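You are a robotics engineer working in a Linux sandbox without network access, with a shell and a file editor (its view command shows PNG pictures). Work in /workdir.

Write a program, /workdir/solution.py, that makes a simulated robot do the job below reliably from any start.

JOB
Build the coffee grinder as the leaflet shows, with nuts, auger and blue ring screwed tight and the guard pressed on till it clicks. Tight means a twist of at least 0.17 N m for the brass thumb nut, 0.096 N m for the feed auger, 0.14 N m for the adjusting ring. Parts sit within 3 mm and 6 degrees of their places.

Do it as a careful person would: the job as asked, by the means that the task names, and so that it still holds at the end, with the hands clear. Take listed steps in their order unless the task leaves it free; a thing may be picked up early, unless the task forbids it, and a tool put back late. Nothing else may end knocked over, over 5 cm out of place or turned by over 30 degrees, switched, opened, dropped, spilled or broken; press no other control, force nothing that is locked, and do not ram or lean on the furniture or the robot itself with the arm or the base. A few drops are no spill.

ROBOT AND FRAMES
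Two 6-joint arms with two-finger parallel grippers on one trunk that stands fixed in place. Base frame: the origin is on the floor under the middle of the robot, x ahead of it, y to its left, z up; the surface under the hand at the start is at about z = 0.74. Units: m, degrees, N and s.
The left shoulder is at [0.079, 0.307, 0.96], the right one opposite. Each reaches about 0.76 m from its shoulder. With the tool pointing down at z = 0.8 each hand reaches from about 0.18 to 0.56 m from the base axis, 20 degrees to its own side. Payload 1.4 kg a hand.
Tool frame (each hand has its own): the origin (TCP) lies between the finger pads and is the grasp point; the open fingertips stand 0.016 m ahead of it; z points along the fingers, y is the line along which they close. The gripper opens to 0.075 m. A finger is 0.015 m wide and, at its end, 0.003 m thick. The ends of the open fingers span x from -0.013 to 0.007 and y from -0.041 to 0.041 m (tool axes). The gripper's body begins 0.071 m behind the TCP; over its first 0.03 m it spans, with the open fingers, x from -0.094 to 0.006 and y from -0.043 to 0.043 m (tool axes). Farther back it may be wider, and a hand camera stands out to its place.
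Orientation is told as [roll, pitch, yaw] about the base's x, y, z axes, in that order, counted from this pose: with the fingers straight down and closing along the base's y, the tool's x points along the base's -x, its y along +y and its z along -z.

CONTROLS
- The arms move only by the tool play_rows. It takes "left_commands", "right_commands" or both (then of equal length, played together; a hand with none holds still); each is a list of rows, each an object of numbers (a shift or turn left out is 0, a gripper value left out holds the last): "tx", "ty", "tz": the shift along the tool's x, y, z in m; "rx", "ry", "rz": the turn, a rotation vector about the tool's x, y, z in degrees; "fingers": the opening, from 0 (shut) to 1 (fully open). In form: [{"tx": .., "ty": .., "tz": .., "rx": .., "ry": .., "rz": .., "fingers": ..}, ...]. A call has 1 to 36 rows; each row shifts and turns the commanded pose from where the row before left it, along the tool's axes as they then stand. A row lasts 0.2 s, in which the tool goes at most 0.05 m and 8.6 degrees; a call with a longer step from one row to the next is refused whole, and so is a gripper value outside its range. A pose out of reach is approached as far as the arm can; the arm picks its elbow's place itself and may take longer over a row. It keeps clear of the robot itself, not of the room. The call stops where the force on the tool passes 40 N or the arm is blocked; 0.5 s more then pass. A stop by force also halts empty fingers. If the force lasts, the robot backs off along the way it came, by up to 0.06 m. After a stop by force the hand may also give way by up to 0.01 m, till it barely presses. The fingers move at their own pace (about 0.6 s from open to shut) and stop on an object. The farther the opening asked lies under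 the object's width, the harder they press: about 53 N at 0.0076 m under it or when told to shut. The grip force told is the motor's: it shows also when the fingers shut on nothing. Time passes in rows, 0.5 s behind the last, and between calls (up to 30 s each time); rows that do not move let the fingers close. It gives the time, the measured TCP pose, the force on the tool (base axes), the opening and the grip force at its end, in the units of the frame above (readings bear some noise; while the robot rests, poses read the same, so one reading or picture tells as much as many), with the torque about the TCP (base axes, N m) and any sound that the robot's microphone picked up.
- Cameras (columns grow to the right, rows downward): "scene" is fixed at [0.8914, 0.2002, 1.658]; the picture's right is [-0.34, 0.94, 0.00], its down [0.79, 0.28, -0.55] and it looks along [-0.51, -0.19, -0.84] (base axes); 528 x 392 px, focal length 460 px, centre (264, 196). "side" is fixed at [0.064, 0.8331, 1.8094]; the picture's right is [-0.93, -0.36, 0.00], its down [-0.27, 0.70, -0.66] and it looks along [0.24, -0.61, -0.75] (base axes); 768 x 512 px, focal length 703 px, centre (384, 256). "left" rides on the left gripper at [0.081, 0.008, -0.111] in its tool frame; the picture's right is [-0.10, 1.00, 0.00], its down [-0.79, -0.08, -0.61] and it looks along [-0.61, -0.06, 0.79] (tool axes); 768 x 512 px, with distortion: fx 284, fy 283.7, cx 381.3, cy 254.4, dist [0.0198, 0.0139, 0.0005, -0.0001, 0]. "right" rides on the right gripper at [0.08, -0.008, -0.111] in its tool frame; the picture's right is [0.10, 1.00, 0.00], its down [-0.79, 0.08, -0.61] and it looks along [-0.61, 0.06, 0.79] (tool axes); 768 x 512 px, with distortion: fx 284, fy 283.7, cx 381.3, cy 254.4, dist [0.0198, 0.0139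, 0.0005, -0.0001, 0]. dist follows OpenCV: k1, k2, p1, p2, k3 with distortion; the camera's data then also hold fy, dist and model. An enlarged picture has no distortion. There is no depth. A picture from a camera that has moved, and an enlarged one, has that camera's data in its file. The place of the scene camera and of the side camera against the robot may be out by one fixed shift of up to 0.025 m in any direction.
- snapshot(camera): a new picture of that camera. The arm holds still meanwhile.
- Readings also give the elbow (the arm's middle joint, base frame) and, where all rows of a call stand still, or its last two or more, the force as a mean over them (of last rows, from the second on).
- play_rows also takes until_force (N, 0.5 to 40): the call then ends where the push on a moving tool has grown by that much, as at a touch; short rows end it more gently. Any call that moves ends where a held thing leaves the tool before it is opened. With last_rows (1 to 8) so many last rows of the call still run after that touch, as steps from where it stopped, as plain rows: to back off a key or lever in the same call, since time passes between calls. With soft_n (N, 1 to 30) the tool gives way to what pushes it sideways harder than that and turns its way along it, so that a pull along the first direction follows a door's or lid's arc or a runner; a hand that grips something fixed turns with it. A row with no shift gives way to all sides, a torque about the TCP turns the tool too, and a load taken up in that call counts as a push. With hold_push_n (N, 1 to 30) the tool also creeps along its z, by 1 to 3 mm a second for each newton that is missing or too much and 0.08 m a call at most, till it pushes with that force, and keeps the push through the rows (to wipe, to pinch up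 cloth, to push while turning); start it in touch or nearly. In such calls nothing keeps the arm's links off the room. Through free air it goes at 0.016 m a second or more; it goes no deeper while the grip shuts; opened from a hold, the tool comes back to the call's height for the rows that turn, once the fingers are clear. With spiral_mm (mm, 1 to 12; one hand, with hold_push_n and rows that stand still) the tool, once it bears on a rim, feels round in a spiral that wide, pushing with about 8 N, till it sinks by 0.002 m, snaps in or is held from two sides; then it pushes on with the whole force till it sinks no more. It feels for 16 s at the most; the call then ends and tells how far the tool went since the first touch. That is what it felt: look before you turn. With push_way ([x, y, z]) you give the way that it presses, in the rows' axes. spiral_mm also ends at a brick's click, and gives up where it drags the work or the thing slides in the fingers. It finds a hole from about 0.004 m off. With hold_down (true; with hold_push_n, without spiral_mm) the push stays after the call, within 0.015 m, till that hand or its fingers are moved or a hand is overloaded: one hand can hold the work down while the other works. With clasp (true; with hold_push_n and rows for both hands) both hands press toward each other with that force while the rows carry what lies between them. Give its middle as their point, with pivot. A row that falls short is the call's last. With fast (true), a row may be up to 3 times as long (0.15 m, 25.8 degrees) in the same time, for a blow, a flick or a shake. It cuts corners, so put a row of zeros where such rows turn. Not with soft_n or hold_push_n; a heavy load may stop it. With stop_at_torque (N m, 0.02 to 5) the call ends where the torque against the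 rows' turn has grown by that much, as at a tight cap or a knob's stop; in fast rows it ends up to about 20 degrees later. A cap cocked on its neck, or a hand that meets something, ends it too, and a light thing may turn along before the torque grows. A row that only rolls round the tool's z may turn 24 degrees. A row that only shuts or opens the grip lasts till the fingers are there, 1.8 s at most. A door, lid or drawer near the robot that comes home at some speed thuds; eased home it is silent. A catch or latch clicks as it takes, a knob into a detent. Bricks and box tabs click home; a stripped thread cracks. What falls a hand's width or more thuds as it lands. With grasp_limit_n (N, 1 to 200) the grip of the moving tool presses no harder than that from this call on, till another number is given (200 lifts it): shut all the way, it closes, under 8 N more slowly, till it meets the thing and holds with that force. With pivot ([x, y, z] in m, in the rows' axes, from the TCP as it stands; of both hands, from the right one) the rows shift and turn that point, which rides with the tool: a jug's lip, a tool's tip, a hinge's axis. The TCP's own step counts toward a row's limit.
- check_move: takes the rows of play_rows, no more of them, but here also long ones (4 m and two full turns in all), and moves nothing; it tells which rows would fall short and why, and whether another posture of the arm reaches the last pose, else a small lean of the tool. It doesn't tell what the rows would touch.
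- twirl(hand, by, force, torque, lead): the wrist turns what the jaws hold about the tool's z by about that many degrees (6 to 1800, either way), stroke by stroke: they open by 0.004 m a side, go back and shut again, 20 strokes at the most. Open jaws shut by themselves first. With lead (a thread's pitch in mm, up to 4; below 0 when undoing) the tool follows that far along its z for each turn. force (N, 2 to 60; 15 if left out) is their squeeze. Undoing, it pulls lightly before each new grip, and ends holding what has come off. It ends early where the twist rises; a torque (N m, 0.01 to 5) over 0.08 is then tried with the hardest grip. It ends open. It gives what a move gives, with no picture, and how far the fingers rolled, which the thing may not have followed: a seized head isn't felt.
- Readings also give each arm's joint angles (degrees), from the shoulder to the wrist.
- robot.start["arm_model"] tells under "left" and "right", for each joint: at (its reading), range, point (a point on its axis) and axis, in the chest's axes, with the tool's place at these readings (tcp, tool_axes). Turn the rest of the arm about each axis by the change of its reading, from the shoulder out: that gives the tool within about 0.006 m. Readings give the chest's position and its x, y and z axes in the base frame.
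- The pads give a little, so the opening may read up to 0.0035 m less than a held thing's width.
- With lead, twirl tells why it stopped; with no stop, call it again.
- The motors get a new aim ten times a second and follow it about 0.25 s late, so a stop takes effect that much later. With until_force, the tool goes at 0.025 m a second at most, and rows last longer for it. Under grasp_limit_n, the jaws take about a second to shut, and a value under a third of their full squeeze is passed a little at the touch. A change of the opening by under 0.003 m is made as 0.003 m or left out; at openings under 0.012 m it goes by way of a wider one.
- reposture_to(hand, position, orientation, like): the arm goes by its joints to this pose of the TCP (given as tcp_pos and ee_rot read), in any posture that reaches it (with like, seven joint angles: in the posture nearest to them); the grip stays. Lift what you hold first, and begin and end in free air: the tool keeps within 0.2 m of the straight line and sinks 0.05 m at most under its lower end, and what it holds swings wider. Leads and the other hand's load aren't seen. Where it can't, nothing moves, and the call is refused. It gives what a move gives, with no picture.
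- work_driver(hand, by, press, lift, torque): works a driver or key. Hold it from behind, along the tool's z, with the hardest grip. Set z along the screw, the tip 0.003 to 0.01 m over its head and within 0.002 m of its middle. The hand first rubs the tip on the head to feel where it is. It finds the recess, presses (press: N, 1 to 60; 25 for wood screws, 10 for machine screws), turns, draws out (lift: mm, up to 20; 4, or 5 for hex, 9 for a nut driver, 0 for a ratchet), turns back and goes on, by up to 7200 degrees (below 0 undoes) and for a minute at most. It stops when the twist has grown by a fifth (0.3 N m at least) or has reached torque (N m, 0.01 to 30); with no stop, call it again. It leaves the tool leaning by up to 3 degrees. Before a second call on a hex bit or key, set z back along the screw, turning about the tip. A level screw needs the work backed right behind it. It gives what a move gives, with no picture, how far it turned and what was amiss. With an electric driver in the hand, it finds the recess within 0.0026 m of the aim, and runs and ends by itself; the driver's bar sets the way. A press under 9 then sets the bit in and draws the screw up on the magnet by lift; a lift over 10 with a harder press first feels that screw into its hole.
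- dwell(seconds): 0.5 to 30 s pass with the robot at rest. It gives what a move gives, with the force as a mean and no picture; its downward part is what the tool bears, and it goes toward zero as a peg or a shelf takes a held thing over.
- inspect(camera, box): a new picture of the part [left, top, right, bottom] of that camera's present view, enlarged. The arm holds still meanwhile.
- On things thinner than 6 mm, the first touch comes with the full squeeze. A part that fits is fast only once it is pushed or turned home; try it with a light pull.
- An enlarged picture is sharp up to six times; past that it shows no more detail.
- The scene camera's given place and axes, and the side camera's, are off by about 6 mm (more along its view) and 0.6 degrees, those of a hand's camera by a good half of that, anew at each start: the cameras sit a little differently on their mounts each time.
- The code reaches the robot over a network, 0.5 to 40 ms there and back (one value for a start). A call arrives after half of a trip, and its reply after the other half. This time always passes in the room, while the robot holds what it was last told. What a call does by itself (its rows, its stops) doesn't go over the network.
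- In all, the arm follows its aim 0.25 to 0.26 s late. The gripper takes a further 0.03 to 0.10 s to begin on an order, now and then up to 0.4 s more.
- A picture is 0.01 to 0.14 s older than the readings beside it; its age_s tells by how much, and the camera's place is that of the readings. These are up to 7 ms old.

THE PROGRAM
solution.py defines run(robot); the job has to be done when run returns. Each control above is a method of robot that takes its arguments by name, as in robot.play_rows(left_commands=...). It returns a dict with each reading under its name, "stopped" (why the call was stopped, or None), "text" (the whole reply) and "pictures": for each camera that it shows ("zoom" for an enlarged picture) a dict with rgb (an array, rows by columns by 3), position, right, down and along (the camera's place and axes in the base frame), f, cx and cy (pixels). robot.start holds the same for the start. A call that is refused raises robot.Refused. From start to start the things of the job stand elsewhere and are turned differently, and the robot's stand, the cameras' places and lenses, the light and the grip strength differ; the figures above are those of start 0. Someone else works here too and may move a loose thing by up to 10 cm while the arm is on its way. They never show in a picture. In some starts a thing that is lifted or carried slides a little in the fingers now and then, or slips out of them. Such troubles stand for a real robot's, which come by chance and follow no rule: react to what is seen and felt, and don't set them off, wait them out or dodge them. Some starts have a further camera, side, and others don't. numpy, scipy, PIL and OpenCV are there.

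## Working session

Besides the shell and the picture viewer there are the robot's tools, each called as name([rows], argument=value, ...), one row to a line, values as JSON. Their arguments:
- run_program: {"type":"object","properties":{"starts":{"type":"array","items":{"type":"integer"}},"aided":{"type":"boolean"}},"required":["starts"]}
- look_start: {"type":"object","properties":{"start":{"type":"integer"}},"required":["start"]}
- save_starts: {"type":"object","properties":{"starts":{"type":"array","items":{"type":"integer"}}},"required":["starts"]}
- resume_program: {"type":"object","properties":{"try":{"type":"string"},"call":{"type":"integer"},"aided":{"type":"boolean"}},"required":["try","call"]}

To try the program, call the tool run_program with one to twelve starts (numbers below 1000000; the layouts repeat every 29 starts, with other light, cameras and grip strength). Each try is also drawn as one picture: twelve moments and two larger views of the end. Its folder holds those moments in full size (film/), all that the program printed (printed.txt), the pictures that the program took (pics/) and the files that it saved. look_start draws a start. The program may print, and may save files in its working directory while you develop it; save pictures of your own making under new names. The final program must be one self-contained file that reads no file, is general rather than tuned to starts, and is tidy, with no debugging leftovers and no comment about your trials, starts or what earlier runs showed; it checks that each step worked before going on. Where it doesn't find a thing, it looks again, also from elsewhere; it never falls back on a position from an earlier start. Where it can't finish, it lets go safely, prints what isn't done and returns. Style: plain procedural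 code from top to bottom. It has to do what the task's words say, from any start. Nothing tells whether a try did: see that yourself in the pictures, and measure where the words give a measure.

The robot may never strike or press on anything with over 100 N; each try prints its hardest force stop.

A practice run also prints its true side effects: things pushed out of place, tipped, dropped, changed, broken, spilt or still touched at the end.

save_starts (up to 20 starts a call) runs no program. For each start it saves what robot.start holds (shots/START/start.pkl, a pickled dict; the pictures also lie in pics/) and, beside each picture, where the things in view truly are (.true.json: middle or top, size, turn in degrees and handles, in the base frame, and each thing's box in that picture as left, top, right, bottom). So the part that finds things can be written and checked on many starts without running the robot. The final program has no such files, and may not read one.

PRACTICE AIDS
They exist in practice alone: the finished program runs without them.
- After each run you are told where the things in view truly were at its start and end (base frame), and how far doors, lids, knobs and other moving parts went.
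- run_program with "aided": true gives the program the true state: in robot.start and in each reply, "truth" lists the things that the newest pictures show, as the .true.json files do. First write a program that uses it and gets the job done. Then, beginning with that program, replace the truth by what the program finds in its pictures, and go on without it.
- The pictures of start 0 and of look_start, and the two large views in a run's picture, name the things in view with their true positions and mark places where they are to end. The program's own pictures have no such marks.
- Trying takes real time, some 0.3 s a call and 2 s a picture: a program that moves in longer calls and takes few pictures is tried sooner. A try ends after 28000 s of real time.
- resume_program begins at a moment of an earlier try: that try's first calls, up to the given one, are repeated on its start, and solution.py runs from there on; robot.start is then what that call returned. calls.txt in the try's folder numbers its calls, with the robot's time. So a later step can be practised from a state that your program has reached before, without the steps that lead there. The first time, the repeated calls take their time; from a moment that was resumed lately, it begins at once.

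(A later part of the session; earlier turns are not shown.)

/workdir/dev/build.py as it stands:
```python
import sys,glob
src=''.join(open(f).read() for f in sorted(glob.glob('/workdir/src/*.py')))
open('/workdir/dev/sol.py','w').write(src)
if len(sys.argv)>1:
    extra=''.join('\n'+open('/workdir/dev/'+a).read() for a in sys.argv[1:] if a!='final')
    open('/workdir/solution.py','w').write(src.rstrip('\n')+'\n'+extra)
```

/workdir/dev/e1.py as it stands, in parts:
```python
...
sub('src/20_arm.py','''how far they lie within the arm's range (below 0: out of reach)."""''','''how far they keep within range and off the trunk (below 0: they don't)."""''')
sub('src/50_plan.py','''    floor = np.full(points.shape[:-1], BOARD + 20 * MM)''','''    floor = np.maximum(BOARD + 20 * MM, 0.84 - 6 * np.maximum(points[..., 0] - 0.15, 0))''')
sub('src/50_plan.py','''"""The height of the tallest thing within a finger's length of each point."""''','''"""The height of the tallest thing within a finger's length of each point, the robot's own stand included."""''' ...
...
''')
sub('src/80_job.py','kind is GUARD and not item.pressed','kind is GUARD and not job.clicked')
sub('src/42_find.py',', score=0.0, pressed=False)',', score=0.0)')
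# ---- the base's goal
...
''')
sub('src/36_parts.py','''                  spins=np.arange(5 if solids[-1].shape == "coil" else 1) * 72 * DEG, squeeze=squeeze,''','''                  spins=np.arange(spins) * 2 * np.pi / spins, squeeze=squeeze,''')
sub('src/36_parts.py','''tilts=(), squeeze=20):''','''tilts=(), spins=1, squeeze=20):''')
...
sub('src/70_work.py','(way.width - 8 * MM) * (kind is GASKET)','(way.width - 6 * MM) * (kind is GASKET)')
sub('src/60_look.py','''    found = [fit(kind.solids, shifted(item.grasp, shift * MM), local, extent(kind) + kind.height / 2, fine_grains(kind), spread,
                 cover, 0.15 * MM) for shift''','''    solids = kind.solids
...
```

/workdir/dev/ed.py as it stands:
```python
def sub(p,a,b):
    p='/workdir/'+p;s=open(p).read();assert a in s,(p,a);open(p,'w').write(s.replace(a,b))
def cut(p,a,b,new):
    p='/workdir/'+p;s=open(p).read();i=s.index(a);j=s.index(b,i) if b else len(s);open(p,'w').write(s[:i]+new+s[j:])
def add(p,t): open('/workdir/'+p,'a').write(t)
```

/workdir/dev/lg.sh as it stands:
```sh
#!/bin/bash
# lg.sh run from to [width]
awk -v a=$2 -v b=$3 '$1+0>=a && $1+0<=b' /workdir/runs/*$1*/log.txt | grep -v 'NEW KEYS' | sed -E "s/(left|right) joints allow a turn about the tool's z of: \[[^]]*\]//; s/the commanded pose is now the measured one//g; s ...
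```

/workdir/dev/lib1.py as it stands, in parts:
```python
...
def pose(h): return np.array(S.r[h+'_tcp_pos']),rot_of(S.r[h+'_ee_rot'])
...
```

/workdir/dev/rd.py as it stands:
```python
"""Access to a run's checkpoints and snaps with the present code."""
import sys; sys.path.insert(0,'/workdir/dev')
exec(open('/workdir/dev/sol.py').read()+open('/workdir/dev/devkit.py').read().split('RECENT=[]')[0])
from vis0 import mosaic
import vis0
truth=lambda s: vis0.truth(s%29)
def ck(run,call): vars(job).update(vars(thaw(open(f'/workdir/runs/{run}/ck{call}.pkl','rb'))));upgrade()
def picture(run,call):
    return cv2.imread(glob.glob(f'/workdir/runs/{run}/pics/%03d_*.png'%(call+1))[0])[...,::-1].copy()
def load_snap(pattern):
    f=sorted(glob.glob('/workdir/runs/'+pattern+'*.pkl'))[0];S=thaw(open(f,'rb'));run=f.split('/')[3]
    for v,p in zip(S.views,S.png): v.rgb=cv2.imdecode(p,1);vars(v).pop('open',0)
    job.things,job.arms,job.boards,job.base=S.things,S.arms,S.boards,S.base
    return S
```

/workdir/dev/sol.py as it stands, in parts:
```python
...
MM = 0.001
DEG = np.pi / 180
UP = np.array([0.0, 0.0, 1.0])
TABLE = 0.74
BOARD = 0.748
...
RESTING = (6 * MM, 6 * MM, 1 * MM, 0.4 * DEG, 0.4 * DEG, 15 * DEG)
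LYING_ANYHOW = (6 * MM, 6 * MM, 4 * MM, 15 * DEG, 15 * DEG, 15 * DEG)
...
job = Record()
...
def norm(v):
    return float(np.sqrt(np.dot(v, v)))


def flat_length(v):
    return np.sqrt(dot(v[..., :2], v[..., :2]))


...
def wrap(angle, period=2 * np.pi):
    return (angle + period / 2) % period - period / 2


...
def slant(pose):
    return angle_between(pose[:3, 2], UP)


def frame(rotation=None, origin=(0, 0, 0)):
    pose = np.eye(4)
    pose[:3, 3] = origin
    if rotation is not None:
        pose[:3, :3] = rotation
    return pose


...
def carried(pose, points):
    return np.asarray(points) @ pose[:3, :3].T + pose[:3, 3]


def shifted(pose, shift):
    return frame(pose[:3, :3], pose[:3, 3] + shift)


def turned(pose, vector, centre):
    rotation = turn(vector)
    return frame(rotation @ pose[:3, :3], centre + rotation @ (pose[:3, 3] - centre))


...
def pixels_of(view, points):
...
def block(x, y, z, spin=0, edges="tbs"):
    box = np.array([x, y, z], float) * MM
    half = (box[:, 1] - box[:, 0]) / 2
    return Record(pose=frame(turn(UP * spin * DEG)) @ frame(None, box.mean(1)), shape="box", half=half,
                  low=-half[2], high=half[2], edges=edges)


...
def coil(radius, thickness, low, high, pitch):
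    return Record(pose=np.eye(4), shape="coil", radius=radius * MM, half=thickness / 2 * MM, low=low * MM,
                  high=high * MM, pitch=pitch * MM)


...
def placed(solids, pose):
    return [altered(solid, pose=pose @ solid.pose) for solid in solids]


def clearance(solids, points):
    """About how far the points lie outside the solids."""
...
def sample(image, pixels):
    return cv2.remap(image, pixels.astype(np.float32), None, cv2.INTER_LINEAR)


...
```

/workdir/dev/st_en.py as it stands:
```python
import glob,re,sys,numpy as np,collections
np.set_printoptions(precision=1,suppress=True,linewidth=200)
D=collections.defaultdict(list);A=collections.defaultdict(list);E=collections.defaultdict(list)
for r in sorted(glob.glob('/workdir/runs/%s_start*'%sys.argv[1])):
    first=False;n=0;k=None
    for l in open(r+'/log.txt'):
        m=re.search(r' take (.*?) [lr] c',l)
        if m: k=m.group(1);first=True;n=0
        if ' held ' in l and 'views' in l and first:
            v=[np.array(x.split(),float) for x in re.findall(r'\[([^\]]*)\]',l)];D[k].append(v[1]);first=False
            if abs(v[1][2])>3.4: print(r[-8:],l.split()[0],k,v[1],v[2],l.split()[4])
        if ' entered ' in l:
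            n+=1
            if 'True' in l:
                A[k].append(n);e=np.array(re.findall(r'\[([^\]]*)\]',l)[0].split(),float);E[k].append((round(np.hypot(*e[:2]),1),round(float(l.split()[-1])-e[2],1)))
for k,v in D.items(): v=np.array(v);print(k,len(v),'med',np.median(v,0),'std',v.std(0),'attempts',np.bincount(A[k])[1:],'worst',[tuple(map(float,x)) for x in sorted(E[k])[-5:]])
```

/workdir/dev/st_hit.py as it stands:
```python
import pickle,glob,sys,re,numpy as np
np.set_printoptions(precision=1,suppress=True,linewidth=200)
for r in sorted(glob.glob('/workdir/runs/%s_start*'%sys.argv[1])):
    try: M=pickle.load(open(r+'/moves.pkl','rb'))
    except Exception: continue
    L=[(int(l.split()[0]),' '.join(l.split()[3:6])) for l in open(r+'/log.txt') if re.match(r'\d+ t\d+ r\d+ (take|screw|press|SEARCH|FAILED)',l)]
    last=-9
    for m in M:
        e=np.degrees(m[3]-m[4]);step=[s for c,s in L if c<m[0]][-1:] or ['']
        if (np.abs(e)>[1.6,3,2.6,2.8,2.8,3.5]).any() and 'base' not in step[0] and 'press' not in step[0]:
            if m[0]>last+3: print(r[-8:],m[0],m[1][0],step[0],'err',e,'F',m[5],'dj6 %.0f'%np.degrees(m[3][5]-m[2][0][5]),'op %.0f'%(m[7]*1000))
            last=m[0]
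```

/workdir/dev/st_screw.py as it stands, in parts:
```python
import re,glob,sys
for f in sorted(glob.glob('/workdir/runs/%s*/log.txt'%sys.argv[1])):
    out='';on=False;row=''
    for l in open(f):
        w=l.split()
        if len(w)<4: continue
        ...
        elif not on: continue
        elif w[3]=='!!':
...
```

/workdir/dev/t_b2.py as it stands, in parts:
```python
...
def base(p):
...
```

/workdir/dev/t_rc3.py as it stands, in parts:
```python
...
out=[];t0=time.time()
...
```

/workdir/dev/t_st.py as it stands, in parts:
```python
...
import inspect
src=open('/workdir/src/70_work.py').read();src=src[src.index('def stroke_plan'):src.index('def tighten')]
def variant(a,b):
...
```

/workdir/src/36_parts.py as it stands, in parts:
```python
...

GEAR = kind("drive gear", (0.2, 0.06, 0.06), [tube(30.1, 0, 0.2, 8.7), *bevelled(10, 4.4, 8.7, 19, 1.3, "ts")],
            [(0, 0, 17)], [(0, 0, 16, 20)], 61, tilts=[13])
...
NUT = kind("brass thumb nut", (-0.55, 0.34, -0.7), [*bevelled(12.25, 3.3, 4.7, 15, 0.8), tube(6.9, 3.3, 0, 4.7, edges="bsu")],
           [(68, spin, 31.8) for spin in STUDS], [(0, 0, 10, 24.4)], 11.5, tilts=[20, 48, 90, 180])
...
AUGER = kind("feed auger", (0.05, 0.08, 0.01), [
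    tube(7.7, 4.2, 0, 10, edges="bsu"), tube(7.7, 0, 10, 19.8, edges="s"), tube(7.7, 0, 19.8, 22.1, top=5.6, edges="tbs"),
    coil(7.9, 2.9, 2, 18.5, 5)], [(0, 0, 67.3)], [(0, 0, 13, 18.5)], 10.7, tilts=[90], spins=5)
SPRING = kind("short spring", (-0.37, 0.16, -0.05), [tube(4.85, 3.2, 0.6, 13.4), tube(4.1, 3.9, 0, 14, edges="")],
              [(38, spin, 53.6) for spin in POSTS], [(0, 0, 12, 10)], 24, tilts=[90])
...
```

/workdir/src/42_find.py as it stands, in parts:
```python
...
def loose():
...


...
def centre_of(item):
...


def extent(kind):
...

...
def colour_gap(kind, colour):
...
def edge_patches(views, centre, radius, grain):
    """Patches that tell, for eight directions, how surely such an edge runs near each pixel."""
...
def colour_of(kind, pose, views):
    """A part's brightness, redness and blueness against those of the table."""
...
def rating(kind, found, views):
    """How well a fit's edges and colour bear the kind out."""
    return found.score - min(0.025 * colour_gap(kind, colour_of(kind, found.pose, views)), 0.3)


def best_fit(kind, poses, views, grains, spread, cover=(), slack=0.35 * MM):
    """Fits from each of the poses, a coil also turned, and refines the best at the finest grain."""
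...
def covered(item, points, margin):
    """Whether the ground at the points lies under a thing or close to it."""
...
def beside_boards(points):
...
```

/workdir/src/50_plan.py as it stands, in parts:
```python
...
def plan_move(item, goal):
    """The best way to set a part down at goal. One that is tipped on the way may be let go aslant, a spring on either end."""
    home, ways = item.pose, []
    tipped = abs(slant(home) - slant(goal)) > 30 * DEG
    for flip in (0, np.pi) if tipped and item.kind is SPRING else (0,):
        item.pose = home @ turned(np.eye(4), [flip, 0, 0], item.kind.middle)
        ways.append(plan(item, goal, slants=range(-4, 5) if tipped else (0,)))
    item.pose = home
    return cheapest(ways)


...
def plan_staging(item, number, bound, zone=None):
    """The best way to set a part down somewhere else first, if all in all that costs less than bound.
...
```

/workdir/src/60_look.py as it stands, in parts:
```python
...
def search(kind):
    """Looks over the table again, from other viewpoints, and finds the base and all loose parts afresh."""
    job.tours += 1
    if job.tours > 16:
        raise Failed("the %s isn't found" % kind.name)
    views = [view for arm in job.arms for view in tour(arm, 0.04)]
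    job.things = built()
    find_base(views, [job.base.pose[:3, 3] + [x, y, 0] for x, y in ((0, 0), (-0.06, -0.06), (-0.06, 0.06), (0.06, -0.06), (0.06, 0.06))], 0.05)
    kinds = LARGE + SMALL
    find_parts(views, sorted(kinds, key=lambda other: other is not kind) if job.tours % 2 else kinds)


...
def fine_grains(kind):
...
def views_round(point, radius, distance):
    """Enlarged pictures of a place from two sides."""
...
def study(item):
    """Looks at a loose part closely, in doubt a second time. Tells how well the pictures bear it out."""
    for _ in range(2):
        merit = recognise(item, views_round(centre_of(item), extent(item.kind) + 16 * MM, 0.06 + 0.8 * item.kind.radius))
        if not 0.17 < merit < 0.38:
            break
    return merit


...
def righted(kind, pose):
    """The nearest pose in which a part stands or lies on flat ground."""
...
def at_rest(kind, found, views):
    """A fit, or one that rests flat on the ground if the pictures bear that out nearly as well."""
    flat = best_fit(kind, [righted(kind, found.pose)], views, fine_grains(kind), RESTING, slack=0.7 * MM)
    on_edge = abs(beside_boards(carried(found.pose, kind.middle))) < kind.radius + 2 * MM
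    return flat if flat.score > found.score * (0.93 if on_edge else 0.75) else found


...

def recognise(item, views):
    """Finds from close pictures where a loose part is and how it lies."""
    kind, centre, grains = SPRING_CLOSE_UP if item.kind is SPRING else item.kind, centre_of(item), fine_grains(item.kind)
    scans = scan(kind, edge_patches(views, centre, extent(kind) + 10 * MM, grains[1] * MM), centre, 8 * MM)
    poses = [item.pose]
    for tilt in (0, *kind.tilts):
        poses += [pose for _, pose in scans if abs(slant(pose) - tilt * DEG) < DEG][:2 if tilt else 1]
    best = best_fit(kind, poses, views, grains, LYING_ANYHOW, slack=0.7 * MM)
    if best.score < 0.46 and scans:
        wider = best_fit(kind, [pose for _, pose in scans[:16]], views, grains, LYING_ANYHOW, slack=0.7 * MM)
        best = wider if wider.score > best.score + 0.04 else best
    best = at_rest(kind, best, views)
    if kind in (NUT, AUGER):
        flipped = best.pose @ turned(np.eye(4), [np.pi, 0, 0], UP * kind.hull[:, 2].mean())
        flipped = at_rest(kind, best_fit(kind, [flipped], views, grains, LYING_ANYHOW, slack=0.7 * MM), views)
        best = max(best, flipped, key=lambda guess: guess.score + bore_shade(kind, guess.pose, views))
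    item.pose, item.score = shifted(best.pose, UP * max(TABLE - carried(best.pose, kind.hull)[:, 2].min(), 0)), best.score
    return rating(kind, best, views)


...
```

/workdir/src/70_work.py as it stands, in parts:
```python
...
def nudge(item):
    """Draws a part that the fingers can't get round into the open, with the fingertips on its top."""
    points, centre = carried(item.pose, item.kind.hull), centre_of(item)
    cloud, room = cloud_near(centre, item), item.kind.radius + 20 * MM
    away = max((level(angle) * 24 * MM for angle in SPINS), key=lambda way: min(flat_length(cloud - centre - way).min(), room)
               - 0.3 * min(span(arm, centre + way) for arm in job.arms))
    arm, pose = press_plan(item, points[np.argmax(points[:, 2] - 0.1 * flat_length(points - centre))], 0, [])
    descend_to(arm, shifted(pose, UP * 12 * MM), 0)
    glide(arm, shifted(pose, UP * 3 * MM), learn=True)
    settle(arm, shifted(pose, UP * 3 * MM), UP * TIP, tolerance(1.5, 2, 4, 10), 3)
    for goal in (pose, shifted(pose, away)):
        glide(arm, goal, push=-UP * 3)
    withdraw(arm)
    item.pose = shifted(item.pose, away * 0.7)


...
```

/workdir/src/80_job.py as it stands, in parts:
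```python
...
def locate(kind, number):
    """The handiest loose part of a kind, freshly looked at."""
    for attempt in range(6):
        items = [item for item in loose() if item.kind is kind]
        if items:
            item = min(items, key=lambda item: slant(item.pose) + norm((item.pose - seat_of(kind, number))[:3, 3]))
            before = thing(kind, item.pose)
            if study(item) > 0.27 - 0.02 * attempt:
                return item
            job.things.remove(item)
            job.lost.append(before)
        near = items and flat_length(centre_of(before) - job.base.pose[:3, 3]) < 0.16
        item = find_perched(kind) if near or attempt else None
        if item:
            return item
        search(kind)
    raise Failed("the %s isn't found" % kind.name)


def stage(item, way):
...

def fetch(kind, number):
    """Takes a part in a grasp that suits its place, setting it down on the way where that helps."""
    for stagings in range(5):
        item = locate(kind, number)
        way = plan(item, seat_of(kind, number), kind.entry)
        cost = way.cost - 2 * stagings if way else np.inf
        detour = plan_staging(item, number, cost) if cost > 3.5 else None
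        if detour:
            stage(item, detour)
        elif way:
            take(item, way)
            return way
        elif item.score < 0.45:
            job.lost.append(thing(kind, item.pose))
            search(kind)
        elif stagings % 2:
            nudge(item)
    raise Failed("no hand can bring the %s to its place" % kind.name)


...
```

View /workdir/pics/v.png

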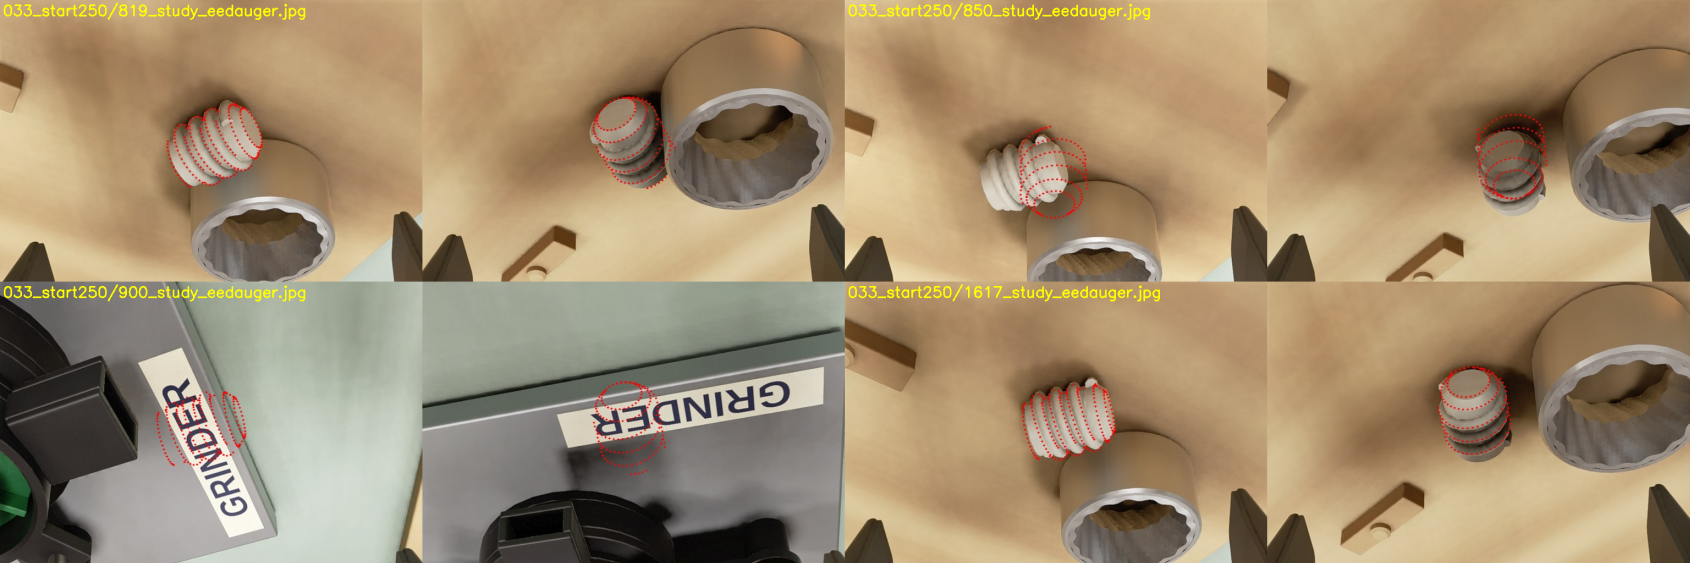

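```bash
cd /workdir; cat > dev/t_lb.py <<'E'
from rd import *
ims=[]
for pat in ('033_start252/ov/825_','033_start250/ov/900_'):
    S=load_snap(pat)
    for v in S.views:
        g=np.mgrid[-100:0:0.25,-80:-40:0.25].T*MM
        pts=carried(job.base.pose,np.dstack([g,np.full(g.shape[:2],12*MM)]))
        im=np.uint8(sample(v.rgb,pixels_of(v,pts)))[...,::-1].copy()
        for k in range(0,400,40): im[:,k]=(0,0,255)
        for k in range(0,160,40): im[k]=(0,0,255)
        ims.append(im)
cv2.imwrite('/workdir/pics/v.png',np.vstack([np.hstack(ims[:2]),np.hstack(ims[2:])]))
E
rm -f pics/v.png; cd dev; python3 t_lb.py; cd ..; python3 dev/st_en.py 033 | tail -20 | cut -c1-160; python3 dev/st_hit.py 033 | tail -12 | cut -c1-160; python3 dev/st_screw.py 033 | tail -8 | cut -c1-200; dev/lg.sh 033_start254 676 700 170; dev/lg.sh 033_start243 47 62 170;  dev/lg.sh 033_start250 2025 2060 170 | head -20
```

```text
start238 883 short spring [-2.8  0.1  4.2] [ 0.2 -2.4 -0.2] 0.60
start248 761 short spring [-1.9  0.2  4.3] [ 0.2  0.2 -0.1] 0.58
start250 2041 hopper gasket [-0.7  0.3  5.1] [ 0.3 -1.   1.4] 0.16
start254 1211 short spring [0.5 0.4 3.5] [ 1.   4.5 -0.9] 0.50
start258 561 cone burr [-2.1  0.4  3.5] [ 0.1 -0.6 -0. ] 0.52
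drive gear 11 med [-0.7  0.2  0.4] std [0.6 0.2 0.8] attempts [11] worst [(0.7, 6.9), (0.9, 5.6), (1.1, 5.1), (1.2, 4.7), (1.2, 6.6)]
grinding chamber 11 med [-0.6  0.1 -0.1] std [0.5 0.4 0.9] attempts [11] worst [(0.9, 5.4), (1.2, 5.4), (1.2, 8.1), (1.3, 7.1), (1.8, 6.6)]
brass thumb nut 22 med [-0.6  0.1  0.6] std [0.6 0.2 0.7] attempts [22] worst [(0.5, 5.1), (0.5, 5.4), (1.0, 4.9), (1.0, 5.2), (1.5, 4.2)]
felt washer 11 med [-1.   0.1  0.9] std [0.3 0.2 0.7] attempts [11] worst [(0.7, 5.1), (0.9, 4.8), (0.9, 7.2), (0.9, 7.9), (1.5, 5.3)]
paddle wheel 11 med [-0.9  0.   0.7] std [0.3 0.2 0.4] attempts [10  1] worst [(0.8, 6.1), (0.9, 7.0), (1.1, 4.6), (1.1, 9.1), (1.6, 5.4)]
cone burr 11 med [-1.5  0.1  1.7] std [0.3 0.1 0.7] attempts [10  1] worst [(0.9, 7.6), (0.9, 9.8), (1.1, 8.4), (1.2, 6.9), (1.7, 6.6)]
feed auger 11 med [-0.8  0.1  0.7] std [0.6 0.2 0.5] attempts [10  1] worst [(1.1, 4.8), (1.2, 5.2), (1.2, 5.9), (1.5, 3.8), (2.1, 4.3)]
short spring 31 med [-0.1  0.   0.1] std [0.9 0.1 1.5] attempts [29  2] worst [(1.3, 10.5), (1.8, 5.9), (1.9, 14.7), (2.1, 10.2), (2.5, 9.7)]
burr carrier 9 med [ 0.1  0.2 -0.6] std [0.3 0.1 0.7] attempts [9] worst [(0.6, 5.7), (0.7, 7.1), (0.9, 5.0), (1.0, 6.9), (1.3, 6.4)]
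ring burr 9 med [-0.3  0.1 -0.3] std [0.5 0.1 0.8] attempts [9] worst [(1.1, 5.6), (1.3, 5.2), (1.7, 6.3), (1.8, 7.0), (2.1, 6.3)]
adjusting ring 9 med [-0.5  0.   0.3] std [0.3 0.2 1. ] attempts [9] worst [(0.3, 4.7), (0.4, 4.4), (0.6, 4.5), (0.6, 4.5), (0.8, 4.3)]
hopper gasket 10 med [-0.5  0.2  0.5] std [0.5 0.1 1.5] attempts [7 2] worst [(0.8, 4.7), (0.8, 5.2), (0.9, 4.9), (1.3, 5.1), (1.3, 5.4)]
finger guard 9 med [-0.6  0.1  0.5] std [1.3 0.1 0.8] attempts [9] worst [(0.1, 5.8), (0.2, 4.6), (0.5, 4.7), (0.7, 5.2), (0.9, 5.3)]
start250 1410 r SEARCH feed auger err [-0.   0.2 -2.8  1.5  0.7  0.5] F [0.4 0.1 0.1] dj6 2 op 75
start252 219 r take brass thumb err [ 0.3  1.4 -2.7  1.5  0.5 -0.1] F [-4.  -1.3 -0.4] dj6 -5 op 33
start254 417 l screw brass thumb err [ 0.2  2.6 -3.2  1.5  0.6  0.3] F [-1.5  1.9  0.4] dj6 26 op 34
start254 529 l screw brass thumb err [ 0.3  2.5 -2.9  1.3  0.7  0.7] F [-1.8  1.7  0. ] dj6 26 op 35
start254 599 l screw brass thumb err [ 0.1  2.7 -3.   1.1  0.7  0.6] F [-2.3  1.3  0. ] dj6 26 op 35
start254 641 l screw brass thumb err [-0.1  2.6 -2.9  0.8  0.4  0.2] F [-1.   1.7  0.2] dj6 26 op 35
start254 647 l screw brass thumb err [ 0.   2.8 -3.3  1.2  0.4  0.4] F [-1.   2.   0.1] dj6 26 op 35
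start254 653 l screw brass thumb err [-0.   2.5 -2.7  0.8  0.5  0.4] F [-1.5  1.3 -0.6] dj6 26 op 35
start254 659 l screw brass thumb err [-0.   2.8 -3.   0.9  0.2  0.3] F [-2.6  1.2  0.6] dj6 26 op 35
start254 667 l screw brass thumb err [ 0.1  3.1 -3.8  1.6  0.4  0.3] F [-2.   0.7  0.2] dj6 26 op 35
start254 673 l screw brass thumb err [-0.   2.5 -2.6  0.5  0.5  0.1] F [-1.2  1.1 -0.1] dj6 26 op 35
start254 679 l screw brass thumb err [ 0.   2.7 -3.   0.9  0.5  0.4] F [-1.5  1.3  0.5] dj6 26 op 35
55 344 nut l run 210 lean 20: h7.1 h5.0 h2.4 ..S-170 h1.0 TT[33 0.41] h1.2 CC
55 604 auger r run 210 lean 5: h4.0 S2 h2.3 h2.2 ...S146 h0.7 TT[17 0.21] h0.6 CC
55 902 ring l run 210 lean 5: h4.8 ..h0.6 S-1 h0.7 TT[2 0.44] h0.6 CC
58 144 nut r run 210 lean 20: h6.4 h4.1 .h1.9 ...S2 h0.3 TT[26 0.31] h0.4 CC
58 283 nut l run 105 lean 15: h6.3 h5.3 h4.3 h3.2 .h2.2 ....h1.3 ...S-95 h0.3 TT[23 0.34] h0.2 CC
58 631 auger r run 210 lean 5: h3.5 ...h0.3 .<16h> S165 h-0.2 TT[12 0.2] h-0.1 CC
58 874 ring r run 210 lean 5: h4.2 ...h0.0 S3 h0.2 TT[2 0.45] h0.3 CC

676 shut F [-0.6 0.2 -0.8] T [-0.02 -0.01 -0.05] open 23.7 grip 10
677 stroke False F [ 2.2 -2.1 0.5] T [-0.03 -0.02 0.05] open 22.9 grip 6 -26
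681 settle 2 moves from [ 5.5 -2.8 1.3] to 4.0 [ 6.1 -3.1 4. ] [-0.37 -0.81 0.14]
682 shut F [ 0.3 0.5 -0.5] T [-0.02 0.02 -0.03] open 24.6 grip 9
683 !! stopped in row 5 (left hand): the torque grew by the amount asked; stopped in row 5 (left hand): the torque grew by the amount asked; 
685 stroke True F [-0.5 -0.1 0.7] T [0.02 0.02 0.03] open 24.6 grip 8 -22
689 seated brass thumb nut h 1.3 sc 0.62 [0.62 0.54] [ 0.3 -0.5 1.3] tilt 1.2 spin 0.0 
691 settle 2 moves from [ 1.4 -2.4 5.2] to 5.1 [ 2.1 -1.7 7.6] [ 0.61 -0.98 -2.28]
691 FAILED the fingers are caught beside the brass thumb nut @ screw<fit_part
697 seated brass thumb nut h 1.2 sc 0.60 [0.64 0.55] [ 0.3 -0.5 1.2] tilt 1.3 spin 0.0 
697 screw brass thumb nut l run 40 lean 30
50 study short spring 0.57 moved [0 0.4 0.9] at [584.8 -77.9 748.3] tilt 0
50 take short spring r c7.8 [l24 r0 y1]->[l25 r0 y0] stop 0 w10 g[ 5. 0 25.] to [337 198 764]
55 settle 0 moves from [1. 0.3 0.2] to 0.7 [1. 0.3 0.2] [-0.11 -0.17 0.08]
59 settle 3 moves from [ 0.4 0.1 -1.6] to 1.0 [ 0.3 0.2 -1.3] [-0.11 -0.01 -0.06]
60 !! stopped in row 1 (right hand): the held thing left the tool; stopped in row 1 (right hand): the held thing left the tool; 
62 FAILED the right arm stopped: stopped in row 1 (right hand): the held thing left the tool; @ send<set_fingers<take<stage<bring_base
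2026 seated adjusting ring h 0.2 sc 0.64 [0.5 0.54] [-0.4 0.3 0.8] tilt 0.3 spin -120.1 
2026 CHECKPOINT adjusting ring cpu 1130
2030 study hopper gasket 0.62 moved [ 1.3 0.1 -0.5] at [ 523.9 -330.7 753.2] tilt 0
2030 take hopper gasket r c2.5 [l14 r0 y1]->[l15 r0 y0] stop 2 w49 g[ 2. 0 21.] to [443 -47 844]
2035 settle 0 moves from [-0.7 0 -0.5] to 0.5 [-0.7 0 -0.5] [-0.03 -0.13 0.02]
2036 settle 0 moves from [-0.1 -0.1 -0.9] to 0.7 [-0.1 -0.1 -0.9] [-0.03 -0.23 0.02]
2041 held 0.16 views [0.63 0.67] grasp change [-0.7 0.3 5.1] [ 0.27 -1. 1.39] base [-1.2 0.9 0.2] tilt 0.2 spin -0.3
2041 FAILED the hopper gasket isn't seen in the fingers @ enter<put_on<fit_part
2048 settle 2 moves from [-0.1 0.2 -3.3] to 1.5 [-0.2 -0.1 -3. ] [-0.07 1.08 -0.03]
2050 let go at z 10.6 F [ 3.1 -0.1 2.1] T [ 0.01 0.02 -0.04] open 42.8 grip 1
2056 study hopper gasket 0.62 moved [ 3.3 -0.5 0.4] at [ 527.2 -330.9 753.4] tilt 0
2056 take hopper gasket r c2.6 [l15 r0 y-23]->[l15 r0 y0] stop 2 w49 g[ 2. 0 21.] to [445 -47 844]
```

View /workdir/pics/v.png

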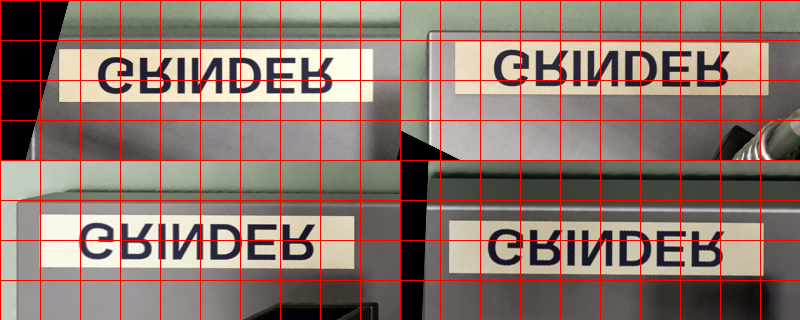

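```bash
cd /workdir/dev; cp -r ../src /tmp/src_033; python3 - <<'E'
from ed import *
sub('src/36_parts.py','''GEAR = kind("drive gear"''','''LABEL = block((-87, -9), (-67, -54), (0, 25))

GEAR = kind("drive gear"''')
sub('src/42_find.py','''    """How well a fit's edges and colour bear the kind out."""
    return found.score - min(0.025 * colour_gap(kind, colour_of(kind, found.pose, views)), 0.3)''',
'''    """How well a fit's edges and colour bear the kind out. The letters on the base's label look much like a coil."""
    lettered = kind.radius < 12 * MM and clearance(placed([LABEL], job.base.pose), carried(found.pose, kind.middle)) < 9 * MM
    return found.score - min(0.025 * colour_gap(kind, colour_of(kind, found.pose, views)), 0.3) - 0.22 * float(lettered)''')
sub('src/60_look.py','''    """Looks at a loose part closely, in doubt a second time. Tells how well the pictures bear it out."""
    for _ in range(2):
        merit = recognise(item, views_round(centre_of(item), extent(item.kind) + 16 * MM, 0.06 + 0.8 * item.kind.radius))
        if not 0.17 < merit < 0.38:
            break
    return merit''','''    """Looks at a loose part closely, in doubt again and farther round. Tells how well the pictures bear it out."""
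    kind, expected = item.kind, item.pose
    for reach in (8 * MM, 22 * MM):
        merit = recognise(item, views_round(centre_of(item), extent(kind) + 8 * MM + reach, 0.06 + 0.8 * kind.radius), reach)
        if merit > 0.38:
            break
        if merit < 0.25 and reach < 10 * MM:
            item.pose = expected
    return merit''')
sub('src/60_look.py','''def recognise(item, views):''','''def recognise(item, views, reach):''')
sub('src/60_look.py','''edge_patches(views, centre, extent(kind) + 10 * MM, grains[1] * MM), centre, 8 * MM)''','''edge_patches(views, centre, extent(kind) + 1.3 * reach, grains[1] * MM), centre, reach)''')
sub('src/60_look.py','''    best = at_rest(kind, best, views)
    if kind in (NUT, AUGER):''','''    if item.kind is SPRING and slant(best.pose) > 45 * DEG:
        best = best_fit(kind, [best.pose @ frame(None, UP * coils * 3 * MM) for coils in (0, -1, 1)], views, grains, LYING_ANYHOW, slack=0.7 * MM)
    best = at_rest(kind, best, views)
    if kind in (NUT, AUGER):''')
sub('src/60_look.py','''    flat = best_fit(kind, [righted(kind, found.pose)], views, fine_grains(kind), RESTING, slack=0.7 * MM)
    on_edge = abs(beside_boards(carried(found.pose, kind.middle))) < kind.radius + 2 * MM
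    return flat if flat.score > found.score * (0.93 if on_edge else 0.75) else found''',
'''    centre, poses = carried(found.pose, kind.middle), [righted(kind, found.pose)]
    on_edge = abs(beside_boards(centre)) < extent(kind) + 2 * MM
    if on_edge:
        sight, lift = np.mean([centre - view.pose[:3, 3] for view in views], 0), carried(poses[0], kind.middle) - centre
        lowest = carried(poses[0], kind.hull)[:, 2].min() - lift[2]
        poses = [shifted(poses[0], sight * (height - lowest) / sight[2] - lift) for height in (TABLE, BOARD)]
    flat = best_fit(kind, poses, views, fine_grains(kind), RESTING, slack=0.7 * MM)
    propped = on_edge and abs(wrap(slant(found.pose), np.pi / 2)) * extent(kind) > 1.5 * MM
    return flat if flat.score > found.score * (0.93 if propped else 0.75) else found''')
sub('src/60_look.py','job.tours > 16','job.tours > 12')
sub('src/50_plan.py','''    tipped = abs(slant(home) - slant(goal)) > 30 * DEG
    for flip in (0, np.pi) if tipped and item.kind is SPRING else (0,):
        item.pose = home @ turned(np.eye(4), [flip, 0, 0], item.kind.middle)
''','''    tipped = abs(slant(home) - slant(goal)) > 30 * DEG
    for flip in (0, np.pi) if slant(home) > 30 * DEG and item.kind is SPRING else (0,):
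        item.pose = home @ turned(np.eye(4), [flip, 0, 0], item.kind.middle)
''')
sub('src/80_job.py','if study(item) > 0.27 - 0.02 * attempt:','if study(item) > 0.27 - 0.02 * attempt + 0.05 * min(len(item.refused), 2):')
sub('src/80_job.py','''def fetch(kind, number):''','''def make_room(item):
    """Sets aside a neighbour that is in the fingers' way, or else draws the part itself into the open."""
    centre = centre_of(item)
    for neighbour in loose():
        if neighbour is not item and covered(neighbour, centre, extent(item.kind) + 10 * MM) and study(neighbour) > 0.38:
            way = plan_staging(neighbour, 0, np.inf, flat_length(job.cells - centre) < 45 * MM)
            if way:
                return stage(neighbour, way)
    nudge(item)


def fetch(kind, number):''')
sub('src/80_job.py','''        elif stagings % 2:
            nudge(item)''','''        elif stagings % 2:
            make_room(item)''')
sub('src/70_work.py','item.pose = shifted(item.pose, away * 0.7)','item.pose = shifted(item.pose, away * 0.5)')
E
python3 build.py >/dev/null; cat t_rc3.py; sed -n 84,92p devkit.py; cat t_sv3.py | head -40; python3 st_screw.py 033 | grep '^54'
```

```text
from rd import *
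import re
out=[];t0=time.time()
for d in sorted(glob.glob('/workdir/runs/0[23][890]_*')):
    run=d.split('/')[-1]
    if int(run[:3])<28 or not os.path.exists(d+'/log.txt'): continue
    L={int(m[1]):float(m[2]) for m in re.finditer(r'^(\d+) t\d+ r\d+ study .*? (-?\d\.\d\d) moved',open(d+'/log.txt').read(),re.M)}
    for f in sorted(glob.glob(d+'/ov/*_study_*.pkl')):
        c=int(f.split('/')[-1].split('_')[0])
        if L.get(c,1)>0.47 or L.get(c,1)<0.05: continue
        S=load_snap(f[14:-4]);it=S.item;p0=it.pose.copy();t=time.process_time();r=recognise(it,S.views)
        out.append((it.kind.name,L[c],round(r,2),run,c,int(slant(p0)/DEG),int(slant(it.pose)/DEG),round(norm(centre_of(it)-carried(p0,it.kind.middle))/MM),round(time.process_time()-t,1)))
for o in sorted(out): print(*o)
    views=RECENT[-n:];own=placed(item.kind.solids,pose);rest=solids_of([i for i in built() if i is not item]) if others else []
    hands=[gripper(hand_pose(a),a.opening) for a in job.arms] if others else []
    ims=[draw(v,[(own,rest+hands,(255,0,0))]+([(rest,own+hands,(0,255,255))] if rest else [])) for v in views]
    os.makedirs('ov',exist_ok=True);name='ov/%03d_%s_%s'%(job.robot.calls,tag,item.kind.name.replace(' ','')[-8:])
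    cv2.imwrite(name+'.jpg',np.hstack(ims)[...,::-1],[1,88])
    with open(name+'.pkl','wb') as f: Pk(f).dump(Record(png=[cv2.imencode('.jpg',v.rgb,[1,97,cv2.IMWRITE_JPEG_SAMPLING_FACTOR,cv2.IMWRITE_JPEG_SAMPLING_FACTOR_444])[1] for v in views],views=views,item=item,pose=pose,things=job.things,arms=job.arms,boards=job.boards,base=job.base))
def _study(out,b,item): say('study',item.kind.name,'%.2f'%out,'moved',mm(centre_of(item)-b),'at',mm(centre_of(item)),'tilt %.0f'%(slant(item.pose)/DEG));snap('study',2,item,item.pose,False)
wrap_log('study',_study,lambda item:centre_of(item))
def _held(out,b,arm,*a):
# offline survey on the surveys that runs have saved; compares with truth
exec(open('rd.py').read());exec(open('mock.py').read().split("def true_pose")[1].split("def survey")[0].join(["def true_pose",""]))
def report(s,tag):
    T=truth(s);A=[];B=[];out=[]
    tp={id(t):(carried(true_pose(t),KINDS[t['name']].middle)) for t in T}
    for it in job.things:
        c=[t for t in T if t['name']==it.kind.name]
        if c: t=min(c,key=lambda t:norm(tp[id(t)]-centre_of(it)));A.append(centre_of(it));B.append(tp[id(t)]);out.append((it,t))
    A=np.array(A);B=np.array(B);w=np.ones(len(A))
    for _ in range(8):
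        ma=w@A/w.sum();mb=w@B/w.sum();a=(A-ma)[:,:2];b=(B-mb)[:,:2];th=np.arctan2(w@(b[:,0]*a[:,1]-b[:,1]*a[:,0]),w@(a*b).sum(1))
        E=A-((B-mb)@turn(UP*th).T+[*ma[:2],mb[2]]);w=1/(1+(np.linalg.norm(E[:,:2],axis=1)/0.002)**2)**2
    print(s,tag,len(job.things),'springs',np.array([i.rating for i in parts_of(SPRING)]),' '.join('%s(%.2f):%.0f,%.0f,%.0f t%d/%d at %s'%(it.kind.name.split()[-1][:4],getattr(it,'rating',0),*(e/MM),slant(it.pose)/DEG,t['tilt'],np.int32(centre_of(it)[:2]/MM)) for (it,t),e in zip(out,E) if norm(e[:2])>5*MM or abs(slant(it.pose)/DEG-t['tilt'])>25),flush=True)
def load_survey(f):
    S=thaw(open(f,'rb'))
    for v,p in zip(S.views,S.png): v.rgb=cv2.imdecode(p,1);vars(v).pop('open',0)
    job.arms=S.arms;job.base=thing(BASE,np.eye(4));job.base.seat=np.eye(4);job.lost=[];job.things=[];job.fittings=[];job.searches=0
    for a in job.arms: a.lens=[v for v in S.views if v.arm is a][0]
    globals().update(tour=lambda arm,*a:[v for v in S.views if v.arm is arm and v is not arm.lens],park=lambda a:0,seat_camera=lambda *a:0)
    return S.views
if __name__=='__main__':
  for pat in sys.argv[1:]:
    for f in sorted(glob.glob('/workdir/runs/%s/survey*.pkl'%pat)):
        V=load_survey(f);t=time.time();survey();report(int(f.split('start')[1].split('/')[0]),'%.0fs'%(time.time()-t))
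        for v in V: vars(v).pop('open',0)
        job.reply={};pickle_to='/workdir/dev/cache/sv_%s.pkl'%f.split('/')[3];job.views=V
        with open(pickle_to,'wb') as g: Pk(g).dump(job)
54 214 nut l run 30 lean 25: h6.5 h5.7 h4.8 h4.1 h3.3 h2.4 ...........h1.7 ...S-22 h1.3 FF
54 697 nut l run 40 lean 30: h1.2 .........S-13 h0.3 TT[29 0.35] h0.3 CC
54 838 nut l run 210 lean 20: h6.4 h4.2 .h1.8 ..S-139 h0.3 TT[20 0.36] h0.1 CC
54 1067 auger l run 175 lean 15: h4.2 .h1.6 ...S-7 h0.2 TT[9 0.23] h0.4 CC
54 1416 ring l run 175 lean 20: h4.4 ..h0.8 S-38 h0.1 TT[18 0.47] h0.2 CC
```

```bash
cd /workdir/dev; python3 - <<'E'
from ed import *
cut_a='''    centre, poses = carried(found.pose, kind.middle), [righted(kind, found.pose)]
    on_edge = abs(beside_boards(centre)) < extent(kind) + 2 * MM
    if on_edge:
        sight, lift = np.mean([centre - view.pose[:3, 3] for view in views], 0), carried(poses[0], kind.middle) - centre
        lowest = carried(poses[0], kind.hull)[:, 2].min() - lift[2]
        poses = [shifted(poses[0], sight * (height - lowest) / sight[2] - lift) for height in (TABLE, BOARD)]
    flat = best_fit(kind, poses, views, fine_grains(kind), RESTING, slack=0.7 * MM)
    propped = on_edge and abs(wrap(slant(found.pose), np.pi / 2)) * extent(kind) > 1.5 * MM
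'''
new='''    centre, poses = carried(found.pose, kind.middle), [righted(kind, found.pose)]
    beside = beside_boards(centre)
    if abs(beside) < 13 * MM:
        sight, lift = np.mean([centre - view.pose[:3, 3] for view in views], 0), carried(poses[0], kind.middle) - centre
        lowest = carried(poses[0], kind.hull)[:, 2].min() - lift[2]
        poses = [shifted(poses[0], sight * (height - lowest) / sight[2] - lift)
                 for height, side in ((TABLE, 1), (BOARD, -1)) if side * beside > -4 * MM]
    flat = best_fit(kind, poses, views, fine_grains(kind), RESTING, slack=0.7 * MM)
    propped = abs(beside) < extent(kind) + 2 * MM and abs(wrap(slant(found.pose), np.pi / 2)) * extent(kind) > 1.5 * MM
'''
sub('src/60_look.py',cut_a,new)
E
python3 build.py >/dev/null; cat > t_rc4.py <<'E'
from rd import *
import re
part=int(sys.argv[1]);n=0
for d in sorted(glob.glob('/workdir/runs/03[13]_*')+glob.glob('/workdir/runs/030_*')):
    run=d.split('/')[-1]
    L={int(m[1]):(m[2],float(m[3]),np.array(m[4].split(),float),np.array(m[5].split(),float)) for m in re.finditer(r'^(\d+) t\d+ r\d+ study (.*?) (-?\d\.\d\d) moved \[(.*?)\] at \[(.*?)\]',open(d+'/log.txt').read(),re.M)}
    for f in sorted(glob.glob(d+'/ov/*_study_*.pkl')):
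        c=int(f.split('/')[-1].split('_')[0])
        if c not in L or (run=='033_start250' and 910<c<1600 and c not in(961,1306)): continue
        name,r0,mv,at=L[c]
        if name not in('short spring','brass thumb nut','feed auger','cone burr') and r0>0.45: continue
        S=load_snap(f[14:-4]);it=S.item;p0=it.pose.copy();bs=beside_boards(centre_of(it))
        if r0>0.45 and abs(bs)>13*MM: continue
        n+=1
        if n%2!=part: continue
        t=time.process_time();it.pose=shifted(it.pose,-mv*MM);r=recognise(it,S.views,8*MM);r2=None
        if r<0.38: q=it.pose;it.pose=shifted(p0,-mv*MM);r2=round(recognise(it,S.views,22*MM),2)
        print(run,c,name.split()[-1],'bes %.0f'%(bs/MM),r0,'->',round(r,2),r2,'tilt',int(slant(p0)/DEG),int(slant(it.pose)/DEG),'z %.1f %.1f'%(at[2],centre_of(it)[2]/MM),'d',round(norm(centre_of(it)-carried(p0,it.kind.middle))/MM),'%.1fs'%(time.process_time()-t),flush=True)
E
(timeout 200 python3 t_rc4.py 0 > /tmp/a0 2>&1 & timeout 200 python3 t_rc4.py 1 > /tmp/a1 2>&1; wait); cat /tmp/a0 /tmp/a1 | sed 's/_start/ /' | sort -k4,4 -k1,3 | awk '{ if ($17+0>=2 || $7<0.45 || $9<$7-0.05) print }' | head -80; cat /tmp/a0 /tmp/a1 | wc -l
```

```text
031 182 592 auger bes 49 0.16 -> 0.16 0.13 tilt 89 90 z 749.5 750.1 d 22 13.1s
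031 182 660 auger bes -8 0.54 -> 0.47 None tilt 90 89 z 757.4 756.5 d 1 1.9s
033 250 1306 auger bes 93 0.32 -> 0.31 0.27 tilt 89 89 z 749.7 749.8 d 16 12.0s
033 250 768 auger bes -98 -0.17 -> -0.17 -0.12 tilt 179 0 z 758.8 759.5 d 11 12.9s
033 250 850 auger bes -83 0.01 -> 0.46 None tilt 0 89 z 759.0 757.6 d 8 6.6s
033 250 900 auger bes 72 0.18 -> -0.07 -0.01 tilt 89 0 z 762.5 762.5 d 6 11.9s
033 250 961 auger bes 61 0.21 -> -0.05 -0.08 tilt 90 0 z 761.0 764.2 d 12 12.8s
030 161 546 burr bes 3 0.31 -> 0.55 None tilt 5 26 z 755.6 756.1 d 2 0.7s
030 169 529 burr bes 18 0.13 -> 0.12 0.54 tilt 26 0 z 755.0 748.6 d 21 1.2s
031 148 608 burr bes 126 0.41 -> 0.43 None tilt 24 25 z 754.6 754.9 d 2 0.8s
033 248 919 burr bes 41 -0.05 -> -0.07 -0.03 tilt 0 0 z 752.0 752.1 d 16 0.9s
030 152 131 chamber bes 68 -0.13 -> -0.12 -0.12 tilt 5 6 z 773.4 775.4 d 2 6.9s
033 252 113 chamber bes -58 -0.11 -> -0.11 -0.11 tilt 8 8 z 769.4 770.4 d 1 6.2s
031 182 1476 gasket bes 128 0.15 -> 0.18 0.18 tilt 6 8 z 832.0 831.5 d 1 0.5s
031 182 1607 gasket bes 99 -0.12 -> -0.12 -0.07 tilt 0 0 z 757.1 756.4 d 29 0.6s
031 182 1654 gasket bes 116 -0.08 -> -0.08 -0.08 tilt 0 0 z 756.6 757.6 d 16 0.6s
031 182 1701 gasket bes 78 0.04 -> 0.01 0.01 tilt 5 0 z 747.3 745.1 d 7 0.6s
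031 182 1747 gasket bes 92 -0.1 -> -0.1 -0.1 tilt 0 0 z 745.0 745.1 d 0 0.7s
031 182 1793 gasket bes 90 -0.02 -> -0.02 -0.05 tilt 0 0 z 745.1 745.3 d 3 0.9s
031 182 1839 gasket bes 136 -0.15 -> -0.13 -0.13 tilt 0 0 z 745.0 745.1 d 15 0.7s
031 182 1885 gasket bes 133 -0.09 -> -0.1 -0.05 tilt 0 0 z 745.1 745.4 d 30 0.6s
031 182 1931 gasket bes 174 0.01 -> -0.04 -0.04 tilt 1 0 z 745.7 745.5 d 12 0.7s
031 182 1977 gasket bes 175 -0.11 -> -0.11 -0.07 tilt 0 0 z 745.0 745.1 d 18 0.7s
031 202 119 gear bes 136 -0.05 -> -0.08 -0.08 tilt 6 0 z 764.9 760.9 d 5 1.6s
031 202 166 gear bes 83 0.01 -> 0.01 0.03 tilt 0 0 z 760.8 761.1 d 10 1.9s
031 202 213 gear bes 28 0.08 -> 0.08 0.07 tilt 17 0 z 757.9 749.3 d 19 1.6s
031 202 259 gear bes 135 0.13 -> 0.18 0.18 tilt 20 20 z 759.1 759.1 d 1 1.7s
033 259 97 gear bes 82 -0.07 -> -0.0 -0.07 tilt 0 0 z 761.1 760.7 d 16 1.7s
030 146 1201 guard bes -34 -0.21 -> -0.2 -0.16 tilt 0 0 z 759.6 759.6 d 14 1.0s
031 148 1141 guard bes -53 0.41 -> 0.4 None tilt 0 0 z 760.9 760.9 d 0 0.4s
030 148 313 nut bes -8 0.21 -> 0.21 0.2 tilt 0 0 z 756.4 756.4 d 0 3.3s
030 167 497 nut bes -31 0.19 -> 0.19 0.19 tilt 0 0 z 754.7 754.9 d 0 3.1s
031 148 314 nut bes 31 0.01 -> 0.02 0.02 tilt 19 22 z 749.5 749.9 d 18 3.0s
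031 184 185 nut bes 85 0.06 -> 0.08 0.07 tilt 46 46 z 764.9 766.0 d 1 3.6s
033 238 171 nut bes -72 -0.01 -> -0.01 -0.06 tilt 90 90 z 760.0 759.9 d 34 2.7s
031 184 1032 ring bes 69 -0.19 -> -0.19 -0.15 tilt 0 0 z 758.5 758.6 d 15 0.9s
033 249 934 ring bes -57 -0.23 -> -0.23 -0.23 tilt 0 0 z 755.4 756.0 d 19 1.0s
030 145 674 spring bes -8 0.17 -> 0.17 0.1 tilt 0 90 z 755.2 752.5 d 27 3.1s
030 146 947 spring bes -12 0.42 -> 0.41 None tilt 0 0 z 754.8 754.7 d 0 0.4s
030 147 741 spring bes -12 0.18 -> 0.17 0.17 tilt 90 89 z 753.0 753.0 d 0 2.6s
030 151 780 spring bes -21 -0.04 -> -0.02 0.07 tilt 0 89 z 755.6 744.6 d 20 2.8s
030 151 885 spring bes 9 0.41 -> 0.44 None tilt 0 0 z 747.0 747.0 d 1 0.4s
030 152 708 spring bes 85 0.13 -> 0.17 0.26 tilt 90 0 z 756.9 759.0 d 19 2.6s
030 158 852 spring bes 14 0.43 -> 0.44 None tilt 89 89 z 744.8 744.8 d 1 0.6s
030 167 1017 spring bes 6 0.4 -> 0.4 None tilt 89 89 z 747.9 744.9 d 4 1.3s
030 170 902 spring bes 12 0.44 -> 0.44 None tilt 0 0 z 747.0 747.0 d 0 0.3s
031 148 808 spring bes 10 0.43 -> 0.39 None tilt 89 89 z 746.8 745.3 d 2 0.5s
031 148 881 spring bes 8 0.35 -> 0.39 None tilt 89 89 z 745.7 745.2 d 3 0.5s
031 178 711 spring bes 8 0.41 -> 0.41 None tilt 0 0 z 747.0 747.0 d 0 0.5s
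031 178 776 spring bes 9 0.48 -> 0.41 None tilt 90 90 z 746.0 745.1 d 2 1.2s
031 188 748 spring bes -12 0.43 -> 0.45 None tilt 0 0 z 755.6 755.8 d 0 0.3s
031 193 733 spring bes 5 0.53 -> 0.45 None tilt 1 0 z 747.6 747.7 d 0 0.3s
031 193 76 spring bes 16 0.43 -> 0.4 None tilt 90 90 z 744.8 744.8 d 0 0.5s
031 193 823 spring bes -16 0.35 -> 0.29 0.29 tilt 90 90 z 753.2 752.9 d 1 1.0s
033 232 673 spring bes -7 0.17 -> 0.18 0.1 tilt 0 0 z 755.0 754.5 d 27 2.2s
033 238 901 spring bes 10 0.41 -> 0.42 None tilt 0 0 z 747.0 747.0 d 0 0.3s
033 243 73 spring bes 17 0.38 -> 0.08 0.39 tilt 0 0 z 747.3 747.0 d 1 2.3s
033 245 823 spring bes 6 0.4 -> 0.41 None tilt 89 90 z 749.3 744.8 d 4 0.5s
033 245 841 spring bes 1 0.39 -> 0.39 None tilt 94 89 z 745.3 745.1 d 1 1.2s
033 245 845 spring bes 0 0.49 -> 0.43 None tilt 97 90 z 745.6 744.8 d 1 1.5s
033 245 861 spring bes 4 0.49 -> 0.37 0.45 tilt 89 89 z 747.3 744.7 d 3 2.4s
033 245 881 spring bes 1 0.42 -> 0.36 0.42 tilt 89 90 z 750.8 745.3 d 6 2.2s
033 249 802 spring bes 12 0.41 -> 0.44 None tilt 0 0 z 748.1 748.1 d 0 1.0s
033 252 741 spring bes 93 0.3 -> -0.02 0.08 tilt 90 90 z 756.5 756.2 d 14 2.6s
033 252 825 spring bes 99 0.35 -> 0.08 0.1 tilt 90 89 z 757.1 756.7 d 1 3.0s
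033 252 845 spring bes 100 0.32 -> 0.06 0.06 tilt 89 89 z 757.4 756.8 d 3 3.4s
033 252 865 spring bes 100 0.32 -> 0.08 0.04 tilt 90 89 z 757.3 757.8 d 2 3.0s
033 254 1235 spring bes 6 0.38 -> 0.38 None tilt 90 90 z 747.5 744.6 d 3 1.8s
179
```

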